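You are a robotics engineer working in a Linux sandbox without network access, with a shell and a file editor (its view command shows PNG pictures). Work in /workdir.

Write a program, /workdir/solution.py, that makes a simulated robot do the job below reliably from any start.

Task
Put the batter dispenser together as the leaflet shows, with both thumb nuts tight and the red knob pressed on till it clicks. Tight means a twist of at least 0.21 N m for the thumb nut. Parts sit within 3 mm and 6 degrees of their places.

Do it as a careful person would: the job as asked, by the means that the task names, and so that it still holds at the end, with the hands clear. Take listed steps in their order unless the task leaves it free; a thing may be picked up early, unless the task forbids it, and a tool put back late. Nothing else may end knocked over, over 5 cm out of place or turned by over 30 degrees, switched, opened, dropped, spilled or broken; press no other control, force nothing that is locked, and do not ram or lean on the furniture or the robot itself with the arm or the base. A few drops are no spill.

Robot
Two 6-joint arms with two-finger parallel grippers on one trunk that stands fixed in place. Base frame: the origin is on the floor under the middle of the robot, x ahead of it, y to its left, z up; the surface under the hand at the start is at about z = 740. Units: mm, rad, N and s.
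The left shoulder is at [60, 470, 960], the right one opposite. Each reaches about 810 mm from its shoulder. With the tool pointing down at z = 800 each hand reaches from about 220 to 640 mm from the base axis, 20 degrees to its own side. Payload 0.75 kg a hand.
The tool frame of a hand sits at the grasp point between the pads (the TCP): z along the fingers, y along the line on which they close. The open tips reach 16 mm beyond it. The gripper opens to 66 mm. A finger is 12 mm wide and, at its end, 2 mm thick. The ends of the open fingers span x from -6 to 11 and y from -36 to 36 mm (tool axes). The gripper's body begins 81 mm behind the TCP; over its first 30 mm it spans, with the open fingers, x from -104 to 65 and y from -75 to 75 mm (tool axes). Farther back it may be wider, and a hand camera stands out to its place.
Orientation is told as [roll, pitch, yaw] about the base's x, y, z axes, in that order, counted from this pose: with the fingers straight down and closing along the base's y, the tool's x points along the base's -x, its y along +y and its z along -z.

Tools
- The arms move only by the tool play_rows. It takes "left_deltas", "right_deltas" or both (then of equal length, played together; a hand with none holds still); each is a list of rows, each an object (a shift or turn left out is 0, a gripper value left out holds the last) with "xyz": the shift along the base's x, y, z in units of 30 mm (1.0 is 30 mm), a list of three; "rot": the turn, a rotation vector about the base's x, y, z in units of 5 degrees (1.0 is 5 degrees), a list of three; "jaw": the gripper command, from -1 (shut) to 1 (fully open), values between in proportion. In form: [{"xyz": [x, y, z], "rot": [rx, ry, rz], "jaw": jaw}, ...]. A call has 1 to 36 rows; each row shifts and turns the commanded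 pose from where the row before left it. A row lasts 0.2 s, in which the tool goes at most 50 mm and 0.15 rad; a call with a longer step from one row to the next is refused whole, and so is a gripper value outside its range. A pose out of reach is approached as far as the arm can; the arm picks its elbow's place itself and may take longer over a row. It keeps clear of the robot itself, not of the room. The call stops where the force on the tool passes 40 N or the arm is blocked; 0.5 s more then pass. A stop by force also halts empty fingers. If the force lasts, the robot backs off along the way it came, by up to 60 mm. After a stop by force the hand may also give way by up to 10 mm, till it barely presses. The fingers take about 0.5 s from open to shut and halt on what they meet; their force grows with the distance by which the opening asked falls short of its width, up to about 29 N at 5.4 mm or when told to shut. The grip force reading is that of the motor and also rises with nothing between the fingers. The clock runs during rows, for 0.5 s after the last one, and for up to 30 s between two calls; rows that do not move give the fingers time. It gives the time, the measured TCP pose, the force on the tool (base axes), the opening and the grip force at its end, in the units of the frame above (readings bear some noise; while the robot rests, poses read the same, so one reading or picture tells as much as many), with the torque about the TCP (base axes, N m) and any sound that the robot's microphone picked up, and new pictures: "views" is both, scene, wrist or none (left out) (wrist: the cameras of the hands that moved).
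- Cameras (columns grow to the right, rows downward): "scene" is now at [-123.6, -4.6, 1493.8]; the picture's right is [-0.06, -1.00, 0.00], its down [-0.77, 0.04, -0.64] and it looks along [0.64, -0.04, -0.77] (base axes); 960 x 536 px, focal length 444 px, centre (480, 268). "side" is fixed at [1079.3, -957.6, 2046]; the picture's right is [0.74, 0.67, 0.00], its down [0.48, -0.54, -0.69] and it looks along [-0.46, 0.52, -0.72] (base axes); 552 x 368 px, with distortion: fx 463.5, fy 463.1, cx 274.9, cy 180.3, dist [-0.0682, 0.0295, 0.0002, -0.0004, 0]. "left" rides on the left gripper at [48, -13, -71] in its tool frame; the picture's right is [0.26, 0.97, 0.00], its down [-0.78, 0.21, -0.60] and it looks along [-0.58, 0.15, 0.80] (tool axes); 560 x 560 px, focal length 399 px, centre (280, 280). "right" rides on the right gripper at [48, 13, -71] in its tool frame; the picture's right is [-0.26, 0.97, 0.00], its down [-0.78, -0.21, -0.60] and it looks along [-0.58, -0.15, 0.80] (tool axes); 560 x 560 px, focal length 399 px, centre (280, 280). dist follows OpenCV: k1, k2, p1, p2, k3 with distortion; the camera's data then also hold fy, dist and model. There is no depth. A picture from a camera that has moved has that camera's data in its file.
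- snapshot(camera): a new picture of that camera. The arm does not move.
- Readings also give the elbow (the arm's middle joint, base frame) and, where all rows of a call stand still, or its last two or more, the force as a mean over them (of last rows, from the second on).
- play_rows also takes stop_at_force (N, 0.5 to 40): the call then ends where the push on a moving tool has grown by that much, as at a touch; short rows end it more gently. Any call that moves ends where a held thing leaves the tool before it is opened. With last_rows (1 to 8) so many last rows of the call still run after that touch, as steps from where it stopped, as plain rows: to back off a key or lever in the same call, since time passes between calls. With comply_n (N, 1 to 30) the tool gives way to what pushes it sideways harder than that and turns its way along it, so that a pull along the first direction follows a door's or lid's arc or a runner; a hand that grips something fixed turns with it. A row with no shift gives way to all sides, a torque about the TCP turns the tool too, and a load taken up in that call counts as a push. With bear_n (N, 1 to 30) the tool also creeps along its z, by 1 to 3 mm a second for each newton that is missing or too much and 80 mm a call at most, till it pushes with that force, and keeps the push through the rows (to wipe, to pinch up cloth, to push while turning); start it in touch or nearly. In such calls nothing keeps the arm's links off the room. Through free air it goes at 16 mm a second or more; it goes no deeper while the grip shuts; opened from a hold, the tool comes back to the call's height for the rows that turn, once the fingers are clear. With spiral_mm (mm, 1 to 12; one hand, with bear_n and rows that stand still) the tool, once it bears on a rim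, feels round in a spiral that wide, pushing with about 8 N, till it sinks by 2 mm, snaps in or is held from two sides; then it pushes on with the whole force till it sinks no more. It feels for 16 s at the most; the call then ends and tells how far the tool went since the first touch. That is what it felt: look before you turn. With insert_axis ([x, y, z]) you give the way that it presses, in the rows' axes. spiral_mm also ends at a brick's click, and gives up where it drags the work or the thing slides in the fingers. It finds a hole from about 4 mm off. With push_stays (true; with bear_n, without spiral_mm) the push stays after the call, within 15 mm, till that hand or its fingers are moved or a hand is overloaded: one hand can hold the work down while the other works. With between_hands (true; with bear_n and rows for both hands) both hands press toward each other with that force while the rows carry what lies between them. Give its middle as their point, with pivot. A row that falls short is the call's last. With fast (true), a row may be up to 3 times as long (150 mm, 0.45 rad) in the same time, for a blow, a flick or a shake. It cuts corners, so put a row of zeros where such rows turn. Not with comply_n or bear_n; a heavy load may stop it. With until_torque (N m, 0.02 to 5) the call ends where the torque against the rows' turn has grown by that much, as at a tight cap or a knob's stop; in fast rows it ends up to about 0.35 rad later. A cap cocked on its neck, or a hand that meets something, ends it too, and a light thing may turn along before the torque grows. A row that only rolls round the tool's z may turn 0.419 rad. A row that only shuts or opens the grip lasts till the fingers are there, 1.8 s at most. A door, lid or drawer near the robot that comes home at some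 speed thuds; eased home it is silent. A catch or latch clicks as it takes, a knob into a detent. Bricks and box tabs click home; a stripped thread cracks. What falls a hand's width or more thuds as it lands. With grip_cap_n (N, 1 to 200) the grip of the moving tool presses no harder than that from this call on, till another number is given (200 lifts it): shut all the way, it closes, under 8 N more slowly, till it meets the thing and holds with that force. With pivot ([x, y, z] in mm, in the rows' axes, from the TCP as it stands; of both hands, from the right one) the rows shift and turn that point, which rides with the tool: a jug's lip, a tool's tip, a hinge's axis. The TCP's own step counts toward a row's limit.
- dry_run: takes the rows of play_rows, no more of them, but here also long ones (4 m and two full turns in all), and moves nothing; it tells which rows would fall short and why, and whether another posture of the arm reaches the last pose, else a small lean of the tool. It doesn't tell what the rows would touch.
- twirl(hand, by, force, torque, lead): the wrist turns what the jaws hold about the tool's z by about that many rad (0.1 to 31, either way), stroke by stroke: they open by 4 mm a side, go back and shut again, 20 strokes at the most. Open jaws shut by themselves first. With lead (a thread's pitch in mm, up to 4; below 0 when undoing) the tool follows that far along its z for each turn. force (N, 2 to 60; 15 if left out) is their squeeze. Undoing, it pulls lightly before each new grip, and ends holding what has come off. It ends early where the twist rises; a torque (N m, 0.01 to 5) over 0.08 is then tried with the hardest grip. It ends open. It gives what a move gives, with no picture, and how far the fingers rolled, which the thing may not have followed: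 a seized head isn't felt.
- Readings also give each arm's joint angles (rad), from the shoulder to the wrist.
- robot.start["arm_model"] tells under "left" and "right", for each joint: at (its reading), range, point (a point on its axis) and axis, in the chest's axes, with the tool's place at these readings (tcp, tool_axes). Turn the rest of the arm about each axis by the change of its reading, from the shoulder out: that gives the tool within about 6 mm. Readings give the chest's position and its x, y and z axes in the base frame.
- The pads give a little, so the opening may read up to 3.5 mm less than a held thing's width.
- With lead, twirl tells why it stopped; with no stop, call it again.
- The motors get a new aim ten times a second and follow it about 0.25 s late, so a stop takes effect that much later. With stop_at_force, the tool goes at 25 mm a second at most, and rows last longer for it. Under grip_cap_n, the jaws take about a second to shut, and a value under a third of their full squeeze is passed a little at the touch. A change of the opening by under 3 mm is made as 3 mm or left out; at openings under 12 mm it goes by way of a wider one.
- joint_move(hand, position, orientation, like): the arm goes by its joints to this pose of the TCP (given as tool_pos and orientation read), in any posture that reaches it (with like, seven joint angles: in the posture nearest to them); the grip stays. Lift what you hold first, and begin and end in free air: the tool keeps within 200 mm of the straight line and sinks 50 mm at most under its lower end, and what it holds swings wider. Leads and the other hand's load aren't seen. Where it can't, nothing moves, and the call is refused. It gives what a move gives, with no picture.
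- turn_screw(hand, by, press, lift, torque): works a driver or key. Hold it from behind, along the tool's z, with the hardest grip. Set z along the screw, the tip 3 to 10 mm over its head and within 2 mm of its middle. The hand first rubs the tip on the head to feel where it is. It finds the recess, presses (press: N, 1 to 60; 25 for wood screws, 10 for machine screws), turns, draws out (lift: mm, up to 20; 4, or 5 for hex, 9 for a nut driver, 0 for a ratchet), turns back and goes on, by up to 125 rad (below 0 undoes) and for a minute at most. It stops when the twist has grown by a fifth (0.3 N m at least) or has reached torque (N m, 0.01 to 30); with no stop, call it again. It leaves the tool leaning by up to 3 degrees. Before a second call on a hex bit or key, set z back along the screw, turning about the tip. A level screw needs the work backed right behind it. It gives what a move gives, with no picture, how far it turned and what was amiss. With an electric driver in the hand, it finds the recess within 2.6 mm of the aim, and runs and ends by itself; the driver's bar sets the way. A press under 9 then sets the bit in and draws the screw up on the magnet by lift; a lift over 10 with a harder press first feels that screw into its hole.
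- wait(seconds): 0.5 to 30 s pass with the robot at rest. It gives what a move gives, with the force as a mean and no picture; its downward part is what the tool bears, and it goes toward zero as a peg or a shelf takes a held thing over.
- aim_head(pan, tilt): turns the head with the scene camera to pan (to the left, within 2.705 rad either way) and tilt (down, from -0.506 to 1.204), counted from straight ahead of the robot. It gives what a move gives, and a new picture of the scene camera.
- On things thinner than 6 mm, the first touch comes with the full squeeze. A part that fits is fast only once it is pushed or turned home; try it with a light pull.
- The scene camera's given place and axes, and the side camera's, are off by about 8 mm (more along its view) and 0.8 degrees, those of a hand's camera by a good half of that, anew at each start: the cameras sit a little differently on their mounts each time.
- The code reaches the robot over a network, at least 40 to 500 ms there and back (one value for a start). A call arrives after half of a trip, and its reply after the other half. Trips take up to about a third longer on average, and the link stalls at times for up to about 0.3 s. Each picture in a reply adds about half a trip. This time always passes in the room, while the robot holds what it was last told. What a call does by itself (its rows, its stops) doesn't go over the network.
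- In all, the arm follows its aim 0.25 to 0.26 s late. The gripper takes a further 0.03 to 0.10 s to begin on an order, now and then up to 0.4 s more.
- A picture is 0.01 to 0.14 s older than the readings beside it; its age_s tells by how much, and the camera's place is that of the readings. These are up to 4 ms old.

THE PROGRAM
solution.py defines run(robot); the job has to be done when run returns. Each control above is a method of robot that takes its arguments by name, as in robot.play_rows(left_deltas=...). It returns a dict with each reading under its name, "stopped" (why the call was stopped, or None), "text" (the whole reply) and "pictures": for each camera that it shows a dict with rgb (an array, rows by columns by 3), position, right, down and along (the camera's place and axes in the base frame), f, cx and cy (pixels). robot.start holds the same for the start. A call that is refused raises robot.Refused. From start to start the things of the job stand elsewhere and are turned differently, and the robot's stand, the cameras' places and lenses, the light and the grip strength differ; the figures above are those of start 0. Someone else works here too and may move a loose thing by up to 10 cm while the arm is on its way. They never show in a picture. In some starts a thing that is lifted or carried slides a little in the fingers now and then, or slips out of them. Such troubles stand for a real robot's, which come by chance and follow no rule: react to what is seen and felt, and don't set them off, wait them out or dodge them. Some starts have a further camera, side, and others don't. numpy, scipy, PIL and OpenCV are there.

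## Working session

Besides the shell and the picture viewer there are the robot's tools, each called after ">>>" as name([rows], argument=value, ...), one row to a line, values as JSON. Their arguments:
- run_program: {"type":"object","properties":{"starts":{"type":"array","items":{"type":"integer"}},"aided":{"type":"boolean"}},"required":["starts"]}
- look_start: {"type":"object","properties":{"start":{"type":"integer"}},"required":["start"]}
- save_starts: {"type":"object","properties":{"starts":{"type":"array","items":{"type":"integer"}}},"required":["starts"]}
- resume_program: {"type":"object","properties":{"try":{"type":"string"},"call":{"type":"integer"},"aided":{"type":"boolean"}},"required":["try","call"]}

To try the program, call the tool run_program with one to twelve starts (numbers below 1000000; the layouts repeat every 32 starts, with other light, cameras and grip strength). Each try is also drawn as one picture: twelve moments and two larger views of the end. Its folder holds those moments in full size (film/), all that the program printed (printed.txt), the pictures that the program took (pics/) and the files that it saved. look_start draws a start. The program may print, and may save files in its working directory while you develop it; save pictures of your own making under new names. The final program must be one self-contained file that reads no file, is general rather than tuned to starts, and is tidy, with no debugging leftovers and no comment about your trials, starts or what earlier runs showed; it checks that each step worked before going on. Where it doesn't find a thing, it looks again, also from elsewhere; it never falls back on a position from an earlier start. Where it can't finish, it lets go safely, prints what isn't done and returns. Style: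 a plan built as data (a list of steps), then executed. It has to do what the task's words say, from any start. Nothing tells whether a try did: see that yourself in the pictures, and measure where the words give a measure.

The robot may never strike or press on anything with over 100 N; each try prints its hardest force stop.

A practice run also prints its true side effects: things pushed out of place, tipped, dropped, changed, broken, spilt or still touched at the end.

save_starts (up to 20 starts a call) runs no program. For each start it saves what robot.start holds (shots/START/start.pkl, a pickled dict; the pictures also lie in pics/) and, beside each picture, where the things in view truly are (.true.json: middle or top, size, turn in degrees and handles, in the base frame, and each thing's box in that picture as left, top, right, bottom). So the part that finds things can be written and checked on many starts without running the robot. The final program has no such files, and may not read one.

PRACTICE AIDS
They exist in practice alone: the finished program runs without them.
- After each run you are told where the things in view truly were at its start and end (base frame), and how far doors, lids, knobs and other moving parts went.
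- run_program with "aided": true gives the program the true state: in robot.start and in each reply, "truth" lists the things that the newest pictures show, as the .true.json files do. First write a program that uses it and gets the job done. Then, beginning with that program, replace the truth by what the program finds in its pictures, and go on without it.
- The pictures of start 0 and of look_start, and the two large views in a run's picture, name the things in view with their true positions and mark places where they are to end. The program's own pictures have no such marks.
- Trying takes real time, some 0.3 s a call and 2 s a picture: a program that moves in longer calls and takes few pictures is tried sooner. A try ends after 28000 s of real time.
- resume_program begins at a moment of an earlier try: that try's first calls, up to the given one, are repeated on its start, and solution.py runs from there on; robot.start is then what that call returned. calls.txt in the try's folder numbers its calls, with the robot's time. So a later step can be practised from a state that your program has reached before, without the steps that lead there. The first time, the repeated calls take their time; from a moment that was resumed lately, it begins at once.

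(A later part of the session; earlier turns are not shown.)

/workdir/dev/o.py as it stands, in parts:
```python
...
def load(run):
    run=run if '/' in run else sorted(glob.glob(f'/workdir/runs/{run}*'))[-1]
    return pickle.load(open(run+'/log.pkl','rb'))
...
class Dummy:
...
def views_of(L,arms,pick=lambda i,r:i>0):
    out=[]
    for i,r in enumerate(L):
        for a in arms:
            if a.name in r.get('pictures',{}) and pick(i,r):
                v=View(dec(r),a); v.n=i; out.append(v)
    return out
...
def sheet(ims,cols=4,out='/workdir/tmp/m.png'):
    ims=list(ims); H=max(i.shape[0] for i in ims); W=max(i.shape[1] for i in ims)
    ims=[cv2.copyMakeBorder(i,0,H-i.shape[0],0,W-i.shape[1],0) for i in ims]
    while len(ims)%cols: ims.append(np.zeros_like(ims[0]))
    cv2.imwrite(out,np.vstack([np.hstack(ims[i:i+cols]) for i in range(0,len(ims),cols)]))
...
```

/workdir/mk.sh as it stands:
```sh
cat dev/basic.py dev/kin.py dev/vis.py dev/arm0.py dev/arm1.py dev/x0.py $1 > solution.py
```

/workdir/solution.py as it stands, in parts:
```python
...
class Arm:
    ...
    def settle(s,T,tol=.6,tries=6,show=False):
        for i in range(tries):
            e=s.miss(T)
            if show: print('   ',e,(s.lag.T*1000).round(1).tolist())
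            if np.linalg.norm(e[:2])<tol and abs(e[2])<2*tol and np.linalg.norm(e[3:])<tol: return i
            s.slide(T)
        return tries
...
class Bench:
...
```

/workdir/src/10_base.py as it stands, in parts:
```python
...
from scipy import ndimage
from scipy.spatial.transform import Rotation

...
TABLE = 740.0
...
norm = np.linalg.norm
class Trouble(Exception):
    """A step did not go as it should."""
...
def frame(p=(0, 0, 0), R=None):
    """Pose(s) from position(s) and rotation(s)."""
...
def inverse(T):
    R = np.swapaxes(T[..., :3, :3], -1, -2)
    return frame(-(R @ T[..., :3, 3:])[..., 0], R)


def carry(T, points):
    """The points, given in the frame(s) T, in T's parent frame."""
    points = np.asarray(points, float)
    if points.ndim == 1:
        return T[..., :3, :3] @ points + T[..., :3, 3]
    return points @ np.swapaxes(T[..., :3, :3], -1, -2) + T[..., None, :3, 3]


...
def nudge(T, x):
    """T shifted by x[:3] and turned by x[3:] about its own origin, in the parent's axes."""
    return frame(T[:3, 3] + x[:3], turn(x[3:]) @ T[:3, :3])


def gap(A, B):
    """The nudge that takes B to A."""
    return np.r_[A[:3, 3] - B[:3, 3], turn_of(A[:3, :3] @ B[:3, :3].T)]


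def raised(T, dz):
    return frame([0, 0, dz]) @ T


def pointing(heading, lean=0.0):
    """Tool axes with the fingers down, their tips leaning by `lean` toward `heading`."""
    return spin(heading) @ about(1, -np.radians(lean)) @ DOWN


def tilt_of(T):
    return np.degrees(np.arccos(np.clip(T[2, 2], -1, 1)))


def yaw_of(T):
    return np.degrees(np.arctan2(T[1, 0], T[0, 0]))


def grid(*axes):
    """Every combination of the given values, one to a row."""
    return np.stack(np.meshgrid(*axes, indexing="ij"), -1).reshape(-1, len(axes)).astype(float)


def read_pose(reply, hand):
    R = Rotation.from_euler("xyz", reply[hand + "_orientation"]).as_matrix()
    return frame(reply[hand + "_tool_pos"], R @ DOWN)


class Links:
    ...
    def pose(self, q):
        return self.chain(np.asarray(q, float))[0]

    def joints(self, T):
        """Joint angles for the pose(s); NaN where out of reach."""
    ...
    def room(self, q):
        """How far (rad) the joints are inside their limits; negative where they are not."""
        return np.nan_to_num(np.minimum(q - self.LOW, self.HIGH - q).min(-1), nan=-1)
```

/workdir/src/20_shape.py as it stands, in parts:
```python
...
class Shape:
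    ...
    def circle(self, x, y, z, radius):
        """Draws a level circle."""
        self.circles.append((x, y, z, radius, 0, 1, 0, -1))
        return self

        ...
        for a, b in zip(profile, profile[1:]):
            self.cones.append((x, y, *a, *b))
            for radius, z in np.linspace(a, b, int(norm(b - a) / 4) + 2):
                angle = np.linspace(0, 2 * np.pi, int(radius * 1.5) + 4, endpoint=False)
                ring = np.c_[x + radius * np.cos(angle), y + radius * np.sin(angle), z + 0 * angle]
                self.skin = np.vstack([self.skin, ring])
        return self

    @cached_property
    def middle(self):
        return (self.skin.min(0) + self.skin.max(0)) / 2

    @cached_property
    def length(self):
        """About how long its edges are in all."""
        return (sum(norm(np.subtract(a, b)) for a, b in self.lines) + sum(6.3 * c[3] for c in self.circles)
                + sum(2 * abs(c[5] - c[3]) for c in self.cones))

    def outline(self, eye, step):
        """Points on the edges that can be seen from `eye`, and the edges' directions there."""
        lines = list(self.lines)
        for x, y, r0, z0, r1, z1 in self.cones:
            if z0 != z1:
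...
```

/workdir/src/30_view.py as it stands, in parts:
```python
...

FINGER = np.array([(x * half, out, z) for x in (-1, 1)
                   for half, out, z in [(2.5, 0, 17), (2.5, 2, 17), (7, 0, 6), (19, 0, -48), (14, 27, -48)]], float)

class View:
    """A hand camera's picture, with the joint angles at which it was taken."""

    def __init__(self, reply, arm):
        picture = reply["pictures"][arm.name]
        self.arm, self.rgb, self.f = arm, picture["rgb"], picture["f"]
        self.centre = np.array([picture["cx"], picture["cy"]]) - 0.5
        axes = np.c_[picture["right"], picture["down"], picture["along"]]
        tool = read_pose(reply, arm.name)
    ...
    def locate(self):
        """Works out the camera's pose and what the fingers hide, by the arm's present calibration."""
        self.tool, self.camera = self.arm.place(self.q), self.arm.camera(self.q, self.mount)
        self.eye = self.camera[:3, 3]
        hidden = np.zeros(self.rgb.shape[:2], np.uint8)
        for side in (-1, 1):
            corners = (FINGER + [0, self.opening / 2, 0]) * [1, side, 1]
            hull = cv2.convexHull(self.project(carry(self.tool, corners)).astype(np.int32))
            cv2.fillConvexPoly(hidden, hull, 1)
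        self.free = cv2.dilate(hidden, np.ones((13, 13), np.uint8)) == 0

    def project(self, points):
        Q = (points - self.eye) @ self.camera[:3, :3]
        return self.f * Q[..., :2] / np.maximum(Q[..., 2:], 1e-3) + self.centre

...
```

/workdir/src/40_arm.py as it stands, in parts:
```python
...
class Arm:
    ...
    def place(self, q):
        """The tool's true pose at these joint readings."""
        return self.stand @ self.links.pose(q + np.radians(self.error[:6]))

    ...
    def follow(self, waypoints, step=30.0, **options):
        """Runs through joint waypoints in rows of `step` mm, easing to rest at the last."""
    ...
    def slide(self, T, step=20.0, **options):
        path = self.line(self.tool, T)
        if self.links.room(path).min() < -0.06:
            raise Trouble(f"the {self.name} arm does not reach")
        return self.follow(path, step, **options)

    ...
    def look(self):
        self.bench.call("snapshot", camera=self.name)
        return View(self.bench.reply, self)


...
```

View /workdir/tmp/m.png

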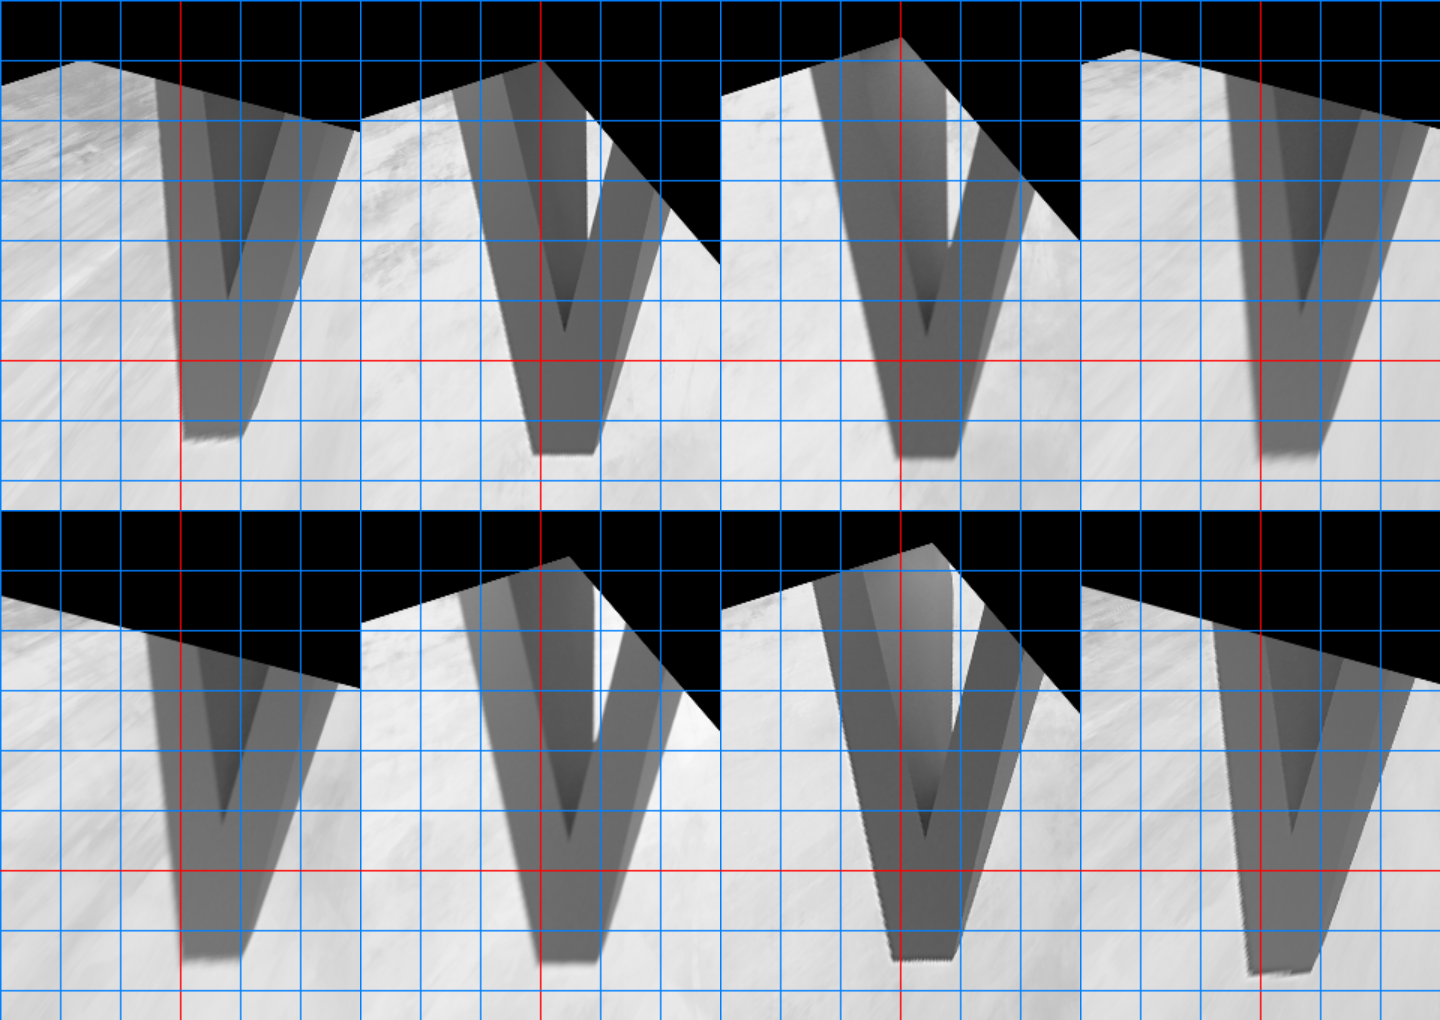

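```bash
cd /workdir; cat > tmp/f3.py <<'E'
exec(open('dev/o.py').read())
from scipy.optimize import minimize
D=pickle.load(open('tmp/fingers.pkl','rb'))
D=[d for i,d in enumerate(D) if i%6 in(0,)]+[D[i] for i in (14,15,13)]
def corners(p):
    x0,x1,yi,yo,z,xa,xb,yb,xc,xd,yc=p
    return np.array([(x0,yi,z),(x1,yi,z),(x0,yo,z),(x1,yo,z),(xa,yb,-45),(xb,yb,-45),(xc,yc,-45),(xd,yc,-45)])
def mask(p,cam,w):
    m=np.zeros((560,560),np.uint8)
    for s in(-1,1):
        Q=carry(inverse(cam),(corners(p)+[0,w/2,0])*[1,s,1]); uv=399*Q[:,:2]/np.maximum(Q[:,2:],1)+279.5
        cv2.fillConvexPoly(m,cv2.convexHull((uv*16).astype(np.int32)),255,cv2.LINE_AA,4)
    return m/255.
W=np.exp(-np.maximum(np.arange(560)-200,0)/150.)[:,None]
Ms=[ndimage.binary_fill_holes(m) for c,w,m in D]
f=lambda p:sum((abs(mask(p,c,w)-m)*W).sum() for (c,w,_),m in zip(D,Ms))+20*((p-p0)**2).sum()*.05
p0=np.array([-1,9,0,2,16,-12,28,0,-8,22,20.]); p=minimize(f,p0,method='Powell',options=dict(maxfev=2500)).x; print(p,f(p))
sheet([cv2.resize(np.dstack([mask(p,c,w),m,m])*255,(400,400)).astype(np.uint8) for (c,w,_),m in zip(D,Ms)],4)
E
python3 tmp/f3.py
```

```text
[ -0.98   8.5    0.28   1.94  15.79 -13.11  27.71   2.78 -45.81  24.46  21.99] 26767.196169142528
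```

View /workdir/tmp/m.png

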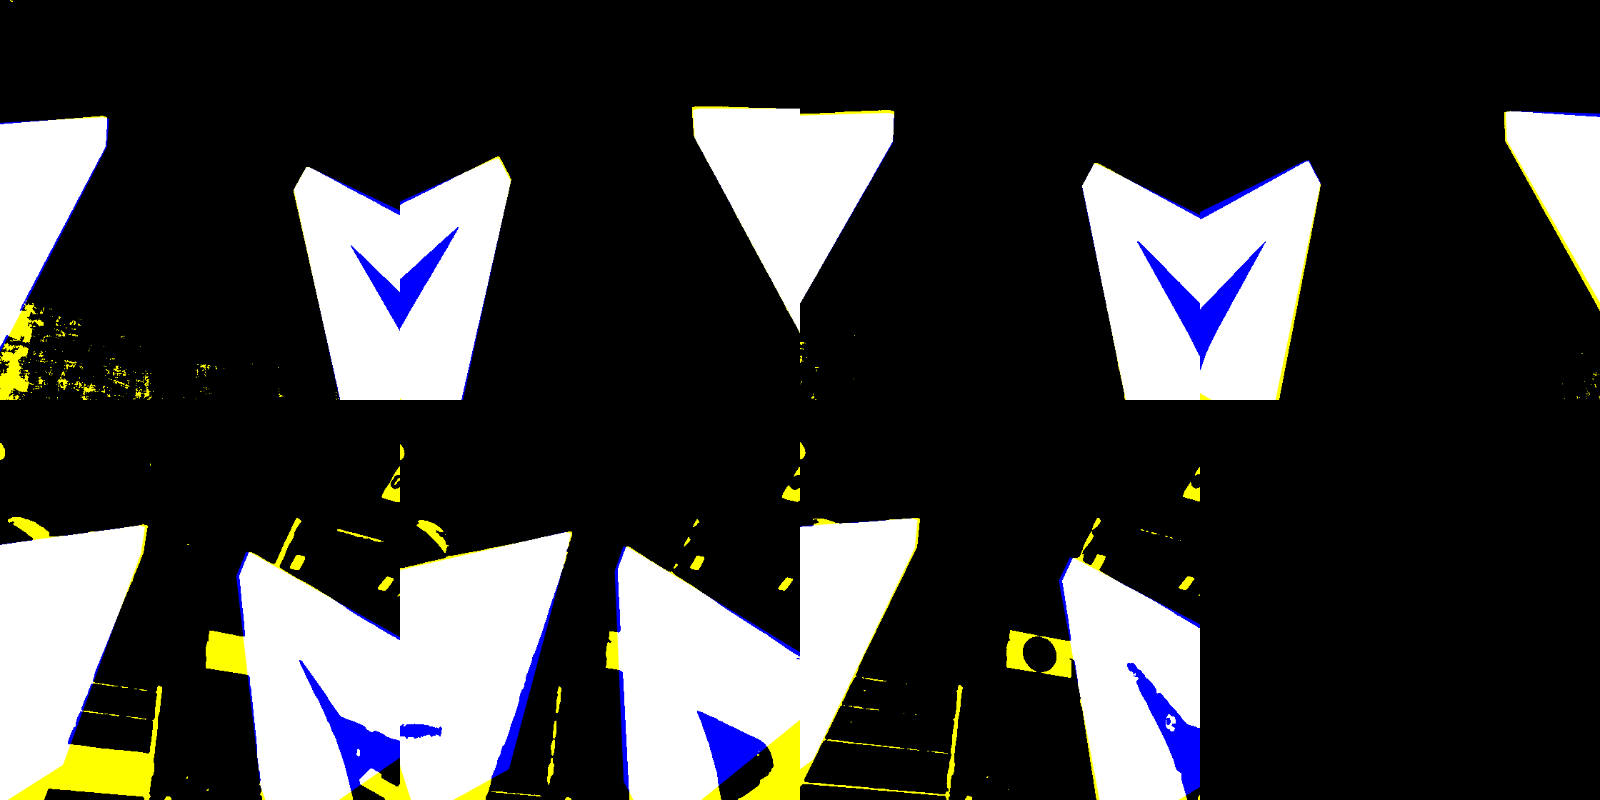

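```bash
cd /workdir; python3 - <<'E'
s=open('/workdir/src/30_view.py').read()
a=s.index("FINGER ="); b=s.index("class View")
s=s[:a]+'''FINGER = np.array([(-1, 0.3, 16), (8.5, 0.3, 16), (-1, 2, 16), (8.5, 2, 16),
                   (-15, 3, -55), (31, 3, -55), (-12, 25, -55), (27, 25, -55)])


'''+s[b:]
s=s.replace("        self.free = cv2","        hidden[int(420 + 2 * self.opening):] = 1\n        self.free = cv2")
open('/workdir/src/30_view.py','w').write(s)
s=open('/workdir/src/10_base.py').read()
s=s.replace("from scipy.spatial.transform","from scipy.sparse.csgraph import dijkstra\nfrom scipy.spatial import cKDTree\nfrom scipy.spatial.transform")
open('/workdir/src/10_base.py','w').write(s)
E
cat > src/50_room.py <<'E'
# ---------------------------------------------------------------- keeping clear of things

def hand_balls(opening):
    """The hand as balls (x, y, z, radius) in the tool's frame."""
    finger = [(1, 1, 14.5, 1.5), (6.5, 1, 14.5, 1.5), (0.5, 2, 9, 2.5), (8, 2, 9, 2.5), (0, 3, 2, 3.5), (9.5, 3, 2, 3.5)]
    for z, radius in [(-7, 5), (-18, 7), (-31, 9.5), (-46, 12), (-65, 17)]:
        finger += [(x, radius * 0.95, z, radius) for x in (0.08 * z, 10 - 0.17 * z)]
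    finger = np.array(finger, float) + [0, opening / 2, 0, 0]
    rail = grid([-18, 18], np.linspace(-58, 58, 5), [-98], [24])
    back = grid([-52, -84], [-8, 8], [-102], [27])
    camera = grid([48], [-13, 13], [-82], [22])
    wrist = [(-50, 0, -135, 32), (0, -25, -135, 38), (0, 25, -135, 38), (0, 0, -170, 42), (0, 0, -200, 42)]
    return np.vstack([finger, finger * [1, -1, 1, 1], rail, back, camera, wrist])


def arm_balls(arm, q, opening, held=None):
    """Centres and radii of the balls that fill an arm, and the thing in its hand, at joint readings q."""
    tool, elbow, wrist, _ = arm.links.chain(q + np.radians(arm.error[:6]))
    balls = hand_balls(opening)
    if held is not None:
        balls = np.vstack([balls, np.insert(carry(held[1], held[0].corners), 3, 2, 1)])
    share = np.linspace(0, 0.85, 7)[:, None]
    fore = elbow[..., None, :] * (1 - share) + wrist[..., None, :] * share
    centres = np.concatenate([carry(tool, balls[:, :3]), fore], -2)
    return carry(arm.stand, centres), np.r_[balls[:, 3], [40] * 7]


class Clutter:
    """Everything that an arm must not touch."""

    def __init__(self, points, other_arm):
        self.tree, self.other_arm = cKDTree(points), other_arm

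    def clearance(self, arm, q, opening, held=None):
        """The least gap (mm, up to 30) between the arm and the rest, for each row of joint readings."""
        centres, radii = arm_balls(arm, q, opening, held)
        near = np.minimum(self.tree.query(centres, distance_upper_bound=75)[0], centres[..., 2] - TABLE)
        if self.other_arm is not None:
            others, sizes = self.other_arm
            close = cKDTree(others).query(centres, distance_upper_bound=120)[0] < 120
            near[close] = np.minimum(near[close], (norm(centres[close][:, None] - others, axis=2) - sizes).min(1))
        return np.minimum((near - radii).min(-1), 30)

    def route(self, arm, goal, opening, held=None):
        """Joint waypoints that take the arm to `goal`, well clear of everything."""
        rng, start = np.random.default_rng(0), arm.q
        ends = arm.place(np.array([start, goal]))
        stops = [arm.joints(np.array([raised(end, up) @ frame([0, 0, -back]) for end in ends
                                      for up, back in grid([0, 40, 90, 150], [0, 50, 120])[1:]]))]
        blend = start + rng.uniform(-0.1, 1.1, (250, 1)) * (goal - start)
        stops.append(blend + rng.normal(size=(250, 6)) * [0.2, 0.25, 0.25, 0.1, 0.25, 0.1] + [0, -0.25, 0.1, 0, 0, 0])
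        stops = np.vstack(stops)
        stops = stops[arm.links.room(stops) > 0]
        nodes = np.vstack([start, goal, stops[self.clearance(arm, stops, opening, held) > 20]])
        at_ends = self.clearance(arm, nodes[:2], opening, held)
        lengths = norm((nodes[:, None] - nodes) * [550, 550, 400, 250, 250, 120], axis=2)
        cost, checked = lengths + 40, set()
        for _ in range(300):
            before = dijkstra(cost, indices=1, return_predecessors=True)[1]
            if before[0] < 0:
                break
            chain = [0]
            while chain[-1] != 1:
                chain.append(before[chain[-1]])
            for i, j in sorted(set(zip(chain, chain[1:])) - checked):
                q = np.linspace(nodes[i], nodes[j], int(lengths[i, j] / 12) + 3)
                away = norm(arm.place(q)[:, None, :3, 3] - ends[:, :3, 3], axis=2)
                needed = np.minimum(16, (at_ends - 1.5 + 0.25 * away).min(1))
                if (self.clearance(arm, q, opening, held) < needed).any():
                    cost[i, j] = cost[j, i] = 0
                    break
                checked.add((i, j))
            else:
                return nodes[chain[1:]]
        raise Trouble(f"no free way for the {arm.name} arm")

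E
python3 - <<'E'
s=open('/workdir/src/20_shape.py').read()
s=s.replace('''    @cached_property
    def length''','''    @cached_property
    def corners(self):
        """A thinned-out skin."""
        return self.skin[np.unique(np.round(self.skin / 9), axis=0, return_index=True)[1]]

    @cached_property
    def length''')
open('/workdir/src/20_shape.py','w').write(s)
E
cat > dev/tail.py <<'E'
import pickle, time, traceback
np.set_printoptions(suppress=True,precision=2,linewidth=200)
ERR={1:[[-0.25,-0.25,-0.22,-1.41,-3.58,2.99,-2.85,-1.36,2.45,0.02,0.31,0.08],[-0.41,-0.34,0.22,-0.98,-0.75,1.71,-3.5,0.86,-0.87,0.33,0.41,0.01]]}
class Logged:
    def __init__(s,robot):
        s.robot=robot; s.Refused=robot.Refused; s.start=dict(robot.start); s.log=[]
        s.start.setdefault('arm_model',pickle.load(open('/workdir/tmp/arm_model.pkl','rb'))); s.keep(s.start,'start',{})
    def keep(s,r,name,kw):
        d={k:v for k,v in r.items() if k!='pictures'}; d['control']=name; d['kw']=kw
        d['pictures']={c:{k:(cv2.imencode('.png',v[:,:,::-1])[1] if k=='rgb' else v) for k,v in p.items()} for c,p in (r.get('pictures') or {}).items()}
        s.log.append(d)
    def __getattr__(s,name):
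        def call(**kw):
            r=getattr(s.robot,name)(**kw); s.keep(r,name,kw); return r
        return call
def show(T): return np.r_[T[:3,3],yaw_of(T),tilt_of(T)]
def run(robot):
    global LOG
    LOG=Logged(robot)
    try: experiment(LOG)
    except Exception: print(traceback.format_exc()[-1500:])
    finally: pickle.dump(LOG.log,open('log.pkl','wb')); print('calls',len(LOG.log)-1,'cpu',round(time.process_time()))
E
echo 'cat src/*.py dev/tail.py $1 > solution.py' > mk.sh
cat > dev/e20.py <<'E'
def experiment(robot):
    b=Bench(robot); L,R=b.arms
    for a,e in zip(b.arms,ERR[1]): a.error=np.array(e); a.stand=nudge(np.eye(4),np.array([-14.7,-6.47,2.74,-0.28,0.54,0.84]))
    def go(a,T):
        q=a.joints(T); assert a.links.room(q)>0,q
        a.follow([q]); e=gap(a.tool,T); n=len(LOG.log); a.settle(T); print(a.name,e,len(LOG.log)-n,gap(a.tool,T))
    go(L,frame([300,330,1040],pointing(-30,20)))
    for hd in(45,-45,135):
        go(R,frame([380,-60,960],pointing(hd,0)))
        go(L,frame([350,170,1000],pointing(-80,55))); L.look()
        go(L,frame([300,120,930],pointing(-70,65))); L.look()
    print(L.lag,R.lag)
E
sh mk.sh dev/e20.py
```

```text
(no output)
```

>>> run_program(starts=[1], aided=true)

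```text
start 1: the program ran to its end; ended at 33 s after 16 calls; force stops 0; side effects: none; picture: runs/019_start1/film.png
truly, at the start (base frame, mm): dispenser base middle [423.0, -20.0, 759.0], turned -88.0 degrees; drip catcher middle [309.0, 282.0, 758.0], turned 113.0 degrees; square post middle [530.0, -195.0, 829.0], turned -90.0 degrees; square post middle [530.0, -270.0, 829.0], turned -90.0 degrees; batter funnel middle [505.0, 185.0, 800.0], turned -90.0 degrees; valve rod middle [435.0, -270.0, 815.0], turned -90.0 degrees; coil spring middle [456.0, -226.0, 763.0], turned -14.0 degrees; portion ring middle [540.0, -151.0, 757.0], turned -80.0 degrees; bridge bar middle [311.0, -28.0, 754.0], turned -92.0 degrees; thumb nut middle [255.0, -57.0, 748.0], turned -75.0 degrees; thumb nut middle [335.0, 147.0, 756.0], turned 78.0 degrees; lift knob middle [254.0, -176.0, 751.0], turned 4.0 degrees
truly, at the end (base frame, mm): dispenser base middle [423.0, -20.0, 759.0], turned -88.0 degrees; drip catcher middle [309.0, 282.0, 758.0], turned 113.0 degrees; square post middle [530.0, -195.0, 829.0], turned -90.0 degrees; square post middle [530.0, -270.0, 829.0], turned -90.0 degrees; batter funnel middle [505.0, 185.0, 800.0], turned -90.0 degrees; valve rod middle [435.0, -270.0, 815.0], turned -90.0 degrees; coil spring middle [456.0, -226.0, 763.0], turned -14.0 degrees; portion ring middle [540.0, -151.0, 757.0], turned -80.0 degrees; bridge bar middle [311.0, -28.0, 754.0], turned -92.0 degrees; thumb nut middle [255.0, -57.0, 748.0], turned -75.0 degrees; thumb nut middle [335.0, 147.0, 756.0], turned 78.0 degrees; lift knob middle [254.0, -176.0, 751.0], turned 4.0 degrees; number ball middle [315.0, 365.0, 762.0], turned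 -90.0 degrees; number ball middle [370.0, 392.0, 762.0], turned -90.0 degrees; batter dispenser leaflet middle [691.0, -25.0, 873.0], turned -90.0 degrees; number ball middle [315.0, 420.0, 762.0], turned -90.0 degrees
left [ 0.81  0.87  2.6  -1.18 -0.09 -0.31] 4 [-0.25 -0.62 -0.26 -0.06  0.09  0.01]
right [ 0.76  2.02 -1.6   1.22 -0.6   0.09] 4 [-0.1  -0.99 -0.82 -0.06 -0.03  0.18]
left [-2.34 -0.86 -2.98  0.16  1.04 -0.7 ] 4 [-0.68  0.09 -0.04  0.12  0.1  -0.01]
Traceback (most recent call last):
  File "solution.py", line 809, in run
    try: experiment(LOG)
         ~~~~~~~~~~^^^^^
  File "solution.py", line 822, in experiment
    go(L,frame([300,120,930],pointing(-70,65))); L.look()
    ~~^^^^^^^^^^^^^^^^^^^^^^^^^^^^^^^^^^^^^^^^^
  File "solution.py", line 816, in go
    q=a.joints(T); assert a.links.room(q)>0,q
                          ^^^^^^^^^^^^^^^^^
AssertionError: [-0.77  0.08  2.43 -2.32  0.66  2.61]

calls 16 cpu 0
```

```bash
cd /workdir; cat > dev/e20.py <<'E'
def experiment(robot):
    b=Bench(robot); L,R=b.arms
    for a,e in zip(b.arms,ERR[1]): a.error=np.array(e); a.stand=nudge(np.eye(4),np.array([-14.7,-6.47,2.74,-0.28,0.54,0.84]))
    def go(a,T):
        q=a.joints(T); assert a.links.room(q)>0,q
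        a.follow([q]); out=[gap(a.tool,T)[:3].round(1).tolist()]
        for i in range(4): a.slide(T); out.append(gap(a.tool,T)[:3].round(1).tolist())
        print(a.name,out)
    go(L,frame([300,330,1040],pointing(-30,20)))
    for hd in(45,-45,135):
        go(R,frame([380,-60,960],pointing(hd,0)))
        go(L,frame([350,170,1000],pointing(-65,55))); L.look()
        go(L,frame([330,150,1050],pointing(-55,75))); L.look()
    print(L.lag,R.lag)
E
sh mk.sh dev/e20.py
```

```text
(no output)
```

>>> run_program(starts=[1], aided=true)

```text
start 1: the program ran to its end; ended at 32 s after 16 calls; force stops 0; side effects: none; picture: runs/020_start1/film.png
truly, at the start (base frame, mm): dispenser base middle [423.0, -20.0, 759.0], turned -88.0 degrees; drip catcher middle [309.0, 282.0, 758.0], turned 113.0 degrees; square post middle [530.0, -195.0, 829.0], turned -90.0 degrees; square post middle [530.0, -270.0, 829.0], turned -90.0 degrees; batter funnel middle [505.0, 185.0, 800.0], turned -90.0 degrees; valve rod middle [435.0, -270.0, 815.0], turned -90.0 degrees; coil spring middle [456.0, -226.0, 763.0], turned -14.0 degrees; portion ring middle [540.0, -151.0, 757.0], turned -80.0 degrees; bridge bar middle [311.0, -28.0, 754.0], turned -92.0 degrees; thumb nut middle [255.0, -57.0, 748.0], turned -75.0 degrees; thumb nut middle [335.0, 147.0, 756.0], turned 78.0 degrees; lift knob middle [254.0, -176.0, 751.0], turned 4.0 degrees
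truly, at the end (base frame, mm): dispenser base middle [423.0, -20.0, 759.0], turned -88.0 degrees; drip catcher middle [309.0, 282.0, 758.0], turned 113.0 degrees; square post middle [530.0, -195.0, 829.0], turned -90.0 degrees; square post middle [530.0, -270.0, 829.0], turned -90.0 degrees; batter funnel middle [505.0, 185.0, 800.0], turned -90.0 degrees; valve rod middle [435.0, -270.0, 815.0], turned -90.0 degrees; coil spring middle [456.0, -226.0, 763.0], turned -14.0 degrees; portion ring middle [540.0, -151.0, 757.0], turned -80.0 degrees; bridge bar middle [311.0, -28.0, 754.0], turned -92.0 degrees; thumb nut middle [255.0, -57.0, 748.0], turned -75.0 degrees; thumb nut middle [335.0, 147.0, 756.0], turned 78.0 degrees; lift knob middle [254.0, -176.0, 751.0], turned 4.0 degrees; number ball middle [315.0, 365.0, 762.0], turned -90.0 degrees; number ball middle [370.0, 392.0, 762.0], turned -90.0 degrees; batter dispenser leaflet middle [691.0, -25.0, 873.0], turned -90.0 degrees; number ball middle [315.0, 420.0, 762.0], turned -90.0 degrees
left [[0.7, 0.5, 2.6], [-0.7, -0.5, -4.1], [-0.1, 1.0, 2.2], [-0.0, 0.1, -0.6], [0.3, -0.5, 0.6]]
right [[-0.0, 0.5, -1.1], [0.4, -1.3, 3.2], [0.3, -1.1, -0.7], [-0.4, 0.1, -0.4], [0.2, 0.9, -0.2]]
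left [[0.3, -1.4, -0.6], [0.1, 0.0, -1.3], [-0.2, -1.2, 1.5], [-1.1, -0.4, 0.0], [-0.3, 0.2, -1.8]]
Traceback (most recent call last):
  File "solution.py", line 809, in run
    try: experiment(LOG)
         ~~~~~~~~~~^^^^^
  File "solution.py", line 824, in experiment
    go(L,frame([330,150,1050],pointing(-55,75))); L.look()
    ~~^^^^^^^^^^^^^^^^^^^^^^^^^^^^^^^^^^^^^^^^^^
  File "solution.py", line 816, in go
    q=a.joints(T); assert a.links.room(q)>0,q
                          ^^^^^^^^^^^^^^^^^
AssertionError: [-0.77 -0.25  2.4  -2.55  0.42  2.61]

calls 16 cpu 0
```

```bash
cd /workdir; cat > tmp/f4.py <<'E'
exec(open('dev/o.py').read())
L=load('020'); b=Bench(Dummy(L[0]))
for a,e in zip(b.arms,ERR[1]): a.error=np.array(e)
ims=[]
for v in views_of(L,b.arms):
    R=b.arms[1]; q=R.links.joints(read_pose(L[v.n],'right')); C,r=arm_balls(R,q,66)
    im=(255*(v.rgb[:,:,::-1]/255.)**.6).astype(np.uint8).copy(); m=np.zeros((560,560),np.uint8)
    for c,rr in zip(C,r): cv2.circle(m,tuple(v.project(c).astype(int)),int(rr*v.f/((c-v.eye)@v.camera[:3,2])),255,-1)
    im[cv2.Canny(m,50,100)>0]=(0,255,0); ims.append(cv2.rotate(im,cv2.ROTATE_180))
sheet(ims,3)
E
python3 tmp/f4.py
```

```text
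Traceback (most recent call last):
  File "/workdir/tmp/f4.py", line 5, in <module>
    for v in views_of(L,b.arms):
             ~~~~~~~~^^^^^^^^^^
  File "<string>", line 20, in views_of
  File "/workdir/src/30_view.py", line 15, in __init__
    tool = read_pose(reply, arm.name)
  File "/workdir/src/10_base.py", line 111, in read_pose
    R = Rotation.from_euler("xyz", reply[hand + "_orientation"]).as_matrix()
                                   ~~~~~^^^^^^^^^^^^^^^^^^^^^^^
KeyError: 'left_orientation'
```

View /workdir/tmp/m.png

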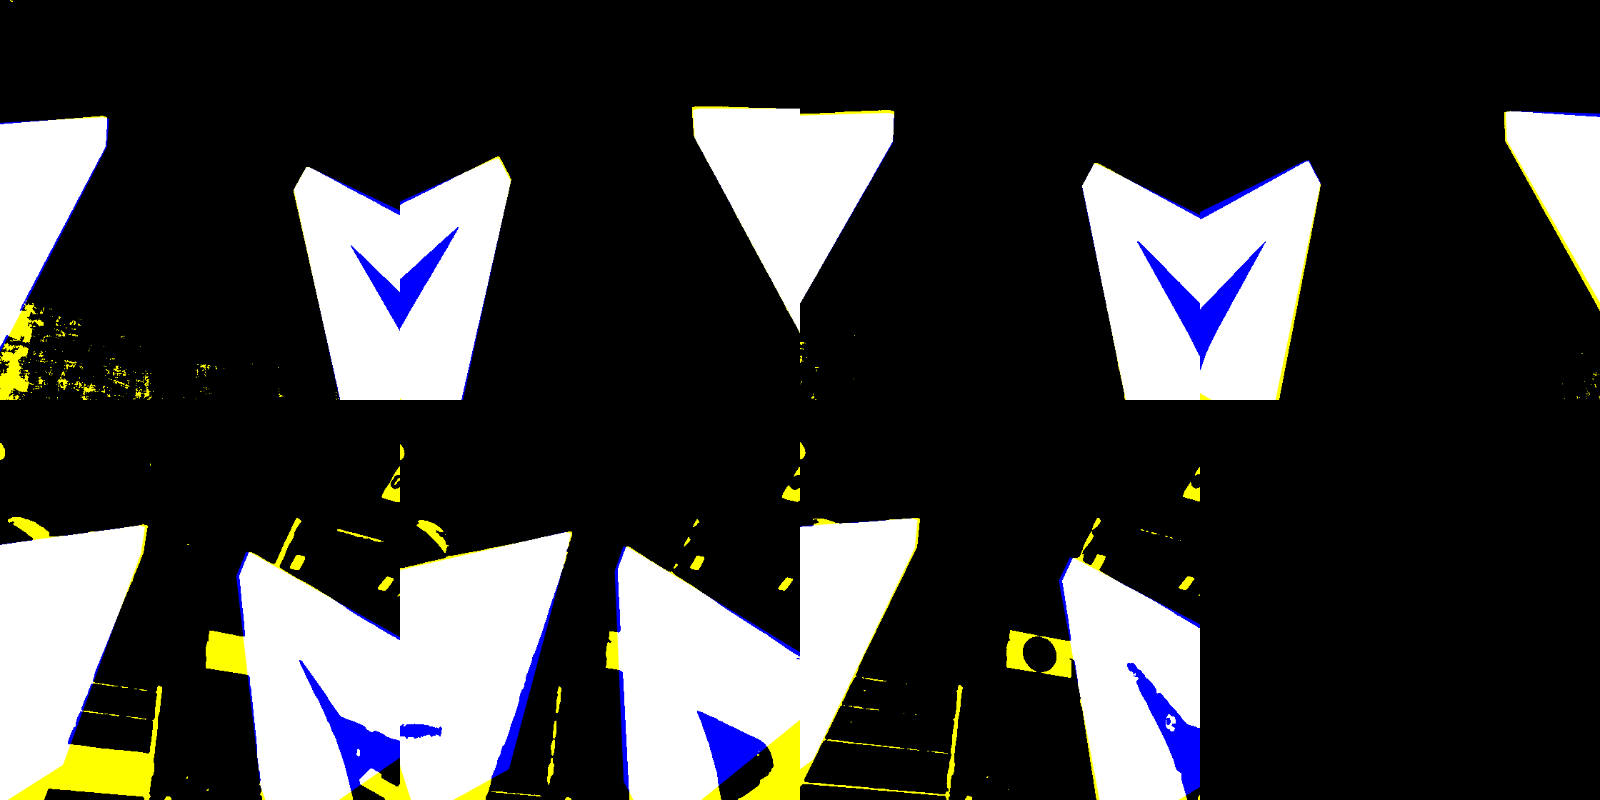

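```bash
cd /workdir; sed -i "s/d={k:v for k,v in r.items() if k!='pictures'}; d\['control'\]/d={k:v for k,v in {**(s.log[-1] if name=='snapshot' else {}),**r}.items() if k!='pictures'}; d['control']/" dev/tail.py
cat > dev/e20.py <<'E'
def experiment(robot):
    b=Bench(robot); L,R=b.arms
    for a,e in zip(b.arms,ERR[1]): a.error=np.array(e); a.stand=nudge(np.eye(4),np.array([-14.7,-6.47,2.74,-0.28,0.54,0.84]))
    def go(a,T):
        q=a.joints(T); assert a.links.room(q)>0,q
        a.follow([q])
    go(L,frame([300,330,1040],pointing(-30,20)))
    for hd in(45,-45,135):
        go(R,frame([380,-60,960],pointing(hd,0)))
        go(L,frame([350,170,1000],pointing(-55,45))); L.look()
        go(L,frame([380,150,930],pointing(-65,50))); L.look()
    go(L,frame([300,330,1040],pointing(-30,20)))
    go(R,frame([420,-60,950],pointing(45,25)))
    def raw(a,d,n=1):
        P=a.links.pose([a.aim+d*i/n for i in range(n+1)]); st=[gap(y,x) for x,y in zip(P,P[1:])]
        b.call('play_rows',**{a.name+'_deltas':[{'xyz':list(s[:3]/30),'rot':list(s[3:]/5)} for s in st]}); a.aim=a.aim+d
    q0=R.q; a0=R.aim.copy(); out=[]
    for d in [.004]*4+[.0005]*16+[0]*4+[-.004]*7+[-.0005]*12+[0]*2:
        raw(R,d*np.ones(6)); out.append(np.r_[R.aim[0]-a0[0],R.q-q0]*1000)
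    for o in out: print(o.round(1))
E
sh mk.sh dev/e20.py
```

```text
(no output)
```

>>> run_program(starts=[1])

```text
start 1: the program ran to its end; ended at 86 s after 64 calls; force stops 0; side effects: none; picture: runs/021_start1/film.png
truly, at the start (base frame, mm): dispenser base middle [423.0, -20.0, 759.0], turned -88.0 degrees; drip catcher middle [309.0, 282.0, 758.0], turned 113.0 degrees; square post middle [530.0, -195.0, 829.0], turned -90.0 degrees; square post middle [530.0, -270.0, 829.0], turned -90.0 degrees; batter funnel middle [505.0, 185.0, 800.0], turned -90.0 degrees; valve rod middle [435.0, -270.0, 815.0], turned -90.0 degrees; coil spring middle [456.0, -226.0, 763.0], turned -14.0 degrees; portion ring middle [540.0, -151.0, 757.0], turned -80.0 degrees; bridge bar middle [311.0, -28.0, 754.0], turned -92.0 degrees; thumb nut middle [255.0, -57.0, 748.0], turned -75.0 degrees; thumb nut middle [335.0, 147.0, 756.0], turned 78.0 degrees; lift knob middle [254.0, -176.0, 751.0], turned 4.0 degrees
truly, at the end (base frame, mm): dispenser base middle [423.0, -20.0, 759.0], turned -88.0 degrees; drip catcher middle [309.0, 282.0, 758.0], turned 113.0 degrees; square post middle [530.0, -195.0, 829.0], turned -90.0 degrees; square post middle [530.0, -270.0, 829.0], turned -90.0 degrees; batter funnel middle [505.0, 185.0, 800.0], turned -90.0 degrees; valve rod middle [435.0, -270.0, 815.0], turned -90.0 degrees; coil spring middle [456.0, -226.0, 763.0], turned -14.0 degrees; portion ring middle [540.0, -151.0, 757.0], turned -80.0 degrees; bridge bar middle [311.0, -28.0, 754.0], turned -92.0 degrees; thumb nut middle [255.0, -57.0, 748.0], turned -75.0 degrees; thumb nut middle [335.0, 147.0, 756.0], turned 78.0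 degrees; lift knob middle [254.0, -176.0, 751.0], turned 4.0 degrees; number ball middle [315.0, 365.0, 762.0], turned -90.0 degrees; batter dispenser leaflet middle [691.0, -25.0, 873.0], turned -90.0 degrees; number ball middle [315.0, 420.0, 762.0], turned -90.0 degrees; number ball middle [370.0, 392.0, 762.0], turned -90.0 degrees
[ 4.   0.8  0.9 -0.5  7.   8.2  0.7]
[ 8.   8.3  0.9  3.6  6.3 13.1 11. ]
[12.   9.6  0.  14.5 10.8 12.8  6.9]
[16.  13.1 -0.9 20.8 15.3 14.  13.9]
[16.5 14.7  0.3 19.5 15.  18.1 15.7]
[17.  13.9  0.3 19.9 18.  17.5 12.9]
[17.5 14.   1.2 18.2 18.2 20.2 12.9]
[18.  15.8  1.1 18.7 17.3 19.8 15.2]
[18.5 17.3  0.3 20.9 17.  19.5 18.7]
[19.  17.5  0.2 21.4 16.9 19.1 18.9]
[19.5 17.7  0.2 22.1 16.8 18.4 19.2]
[20.  18.7  0.8 21.7 17.9 20.1 19.5]
[20.5 19.4  0.8 23.  16.6 18.8 22.9]
[21.  19.3  1.5 21.7 16.9 21.3 22.7]
[21.5 20.   1.3 24.2 16.5 19.1 23.5]
[22.  20.   1.9 25.8 16.7 18.9 23.5]
[22.5 20.4  1.7 26.9 19.1 17.8 22.3]
[23.  20.7  4.9 27.6 22.8 23.6 23.4]
[23.5 20.9  5.9 26.6 22.9 25.6 23.6]
[24.  21.1  6.2 26.4 22.8 25.5 23.7]
[24.  21.2  6.1 26.9 22.8 25.  23.9]
[24.  21.2  6.1 26.9 22.8 25.  23.9]
[24.  21.4  6.  27.4 22.7 24.6 24.2]
[24.  21.4  6.1 27.6 22.7 24.4 24.2]
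[20.  21.5  6.3 27.5 19.4 24.6 19.8]
[16.  20.   5.4 28.7 18.2 18.5 16.2]
[12.  16.2  5.9 24.5 13.9 17.5 13.4]
[ 8.   8.7  7.1 20.  12.6 14.2  5.4]
[ 4.   5.5  5.4 20.2 11.3  3.7  1.2]
[-0.   0.3  5.5 12.5  9.7  2.5 -3.7]
[-4.  -2.9  2.8 10.8  0.4 -6.7 -4.4]
[-4.5 -4.5  1.9 10.5  2.1 -7.5 -8.8]
[-5.  -4.3  2.2  3.1  1.8 -4.4 -8.6]
[ -5.5  -7.    0.5   5.8   1.8  -7.4 -11. ]
[ -6.   -7.    0.2   5.2   1.8  -6.5 -11.1]
[ -6.5  -7.1  -0.1   4.1   2.1  -9.1 -12.2]
[ -7.   -7.3   0.2   2.2   2.2  -7.6 -12.5]
[ -7.5  -6.9   0.3   1.4  -6.6  -7.4 -11.9]
[ -8.   -6.9  -0.9   2.5  -7.4  -9.2 -10.4]
[ -8.5  -6.9  -1.5   1.3  -7.3  -7.5 -10.5]
[ -9.   -7.4  -1.8   1.   -6.1  -9.  -13.6]
[ -9.5  -7.6  -2.2   1.2  -8.2 -10.7 -13.3]
[-10.  -10.1  -1.8  -0.4  -6.8  -9.5 -16.5]
[-10.  -10.3  -1.9  -1.4  -6.6  -8.5 -16.8]
[-10.   -9.5  -3.1   0.2  -7.9 -10.7 -14.3]
calls 64 cpu 1
```

```bash
cd /workdir; sed -i "s/load('020')/load('021')/" tmp/f4.py; python3 tmp/f4.py; grep -v ^truly runs/021*/printed.txt | head -30
```

```text
[ 4.   0.8  0.9 -0.5  7.   8.2  0.7]
[ 8.   8.3  0.9  3.6  6.3 13.1 11. ]
[12.   9.6  0.  14.5 10.8 12.8  6.9]
[16.  13.1 -0.9 20.8 15.3 14.  13.9]
[16.5 14.7  0.3 19.5 15.  18.1 15.7]
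[17.  13.9  0.3 19.9 18.  17.5 12.9]
[17.5 14.   1.2 18.2 18.2 20.2 12.9]
[18.  15.8  1.1 18.7 17.3 19.8 15.2]
[18.5 17.3  0.3 20.9 17.  19.5 18.7]
[19.  17.5  0.2 21.4 16.9 19.1 18.9]
[19.5 17.7  0.2 22.1 16.8 18.4 19.2]
[20.  18.7  0.8 21.7 17.9 20.1 19.5]
[20.5 19.4  0.8 23.  16.6 18.8 22.9]
[21.  19.3  1.5 21.7 16.9 21.3 22.7]
[21.5 20.   1.3 24.2 16.5 19.1 23.5]
[22.  20.   1.9 25.8 16.7 18.9 23.5]
[22.5 20.4  1.7 26.9 19.1 17.8 22.3]
[23.  20.7  4.9 27.6 22.8 23.6 23.4]
[23.5 20.9  5.9 26.6 22.9 25.6 23.6]
[24.  21.1  6.2 26.4 22.8 25.5 23.7]
[24.  21.2  6.1 26.9 22.8 25.  23.9]
[24.  21.2  6.1 26.9 22.8 25.  23.9]
[24.  21.4  6.  27.4 22.7 24.6 24.2]
[24.  21.4  6.1 27.6 22.7 24.4 24.2]
[20.  21.5  6.3 27.5 19.4 24.6 19.8]
[16.  20.   5.4 28.7 18.2 18.5 16.2]
[12.  16.2  5.9 24.5 13.9 17.5 13.4]
[ 8.   8.7  7.1 20.  12.6 14.2  5.4]
[ 4.   5.5  5.4 20.2 11.3  3.7  1.2]
[-0.   0.3  5.5 12.5  9.7  2.5 -3.7]
```

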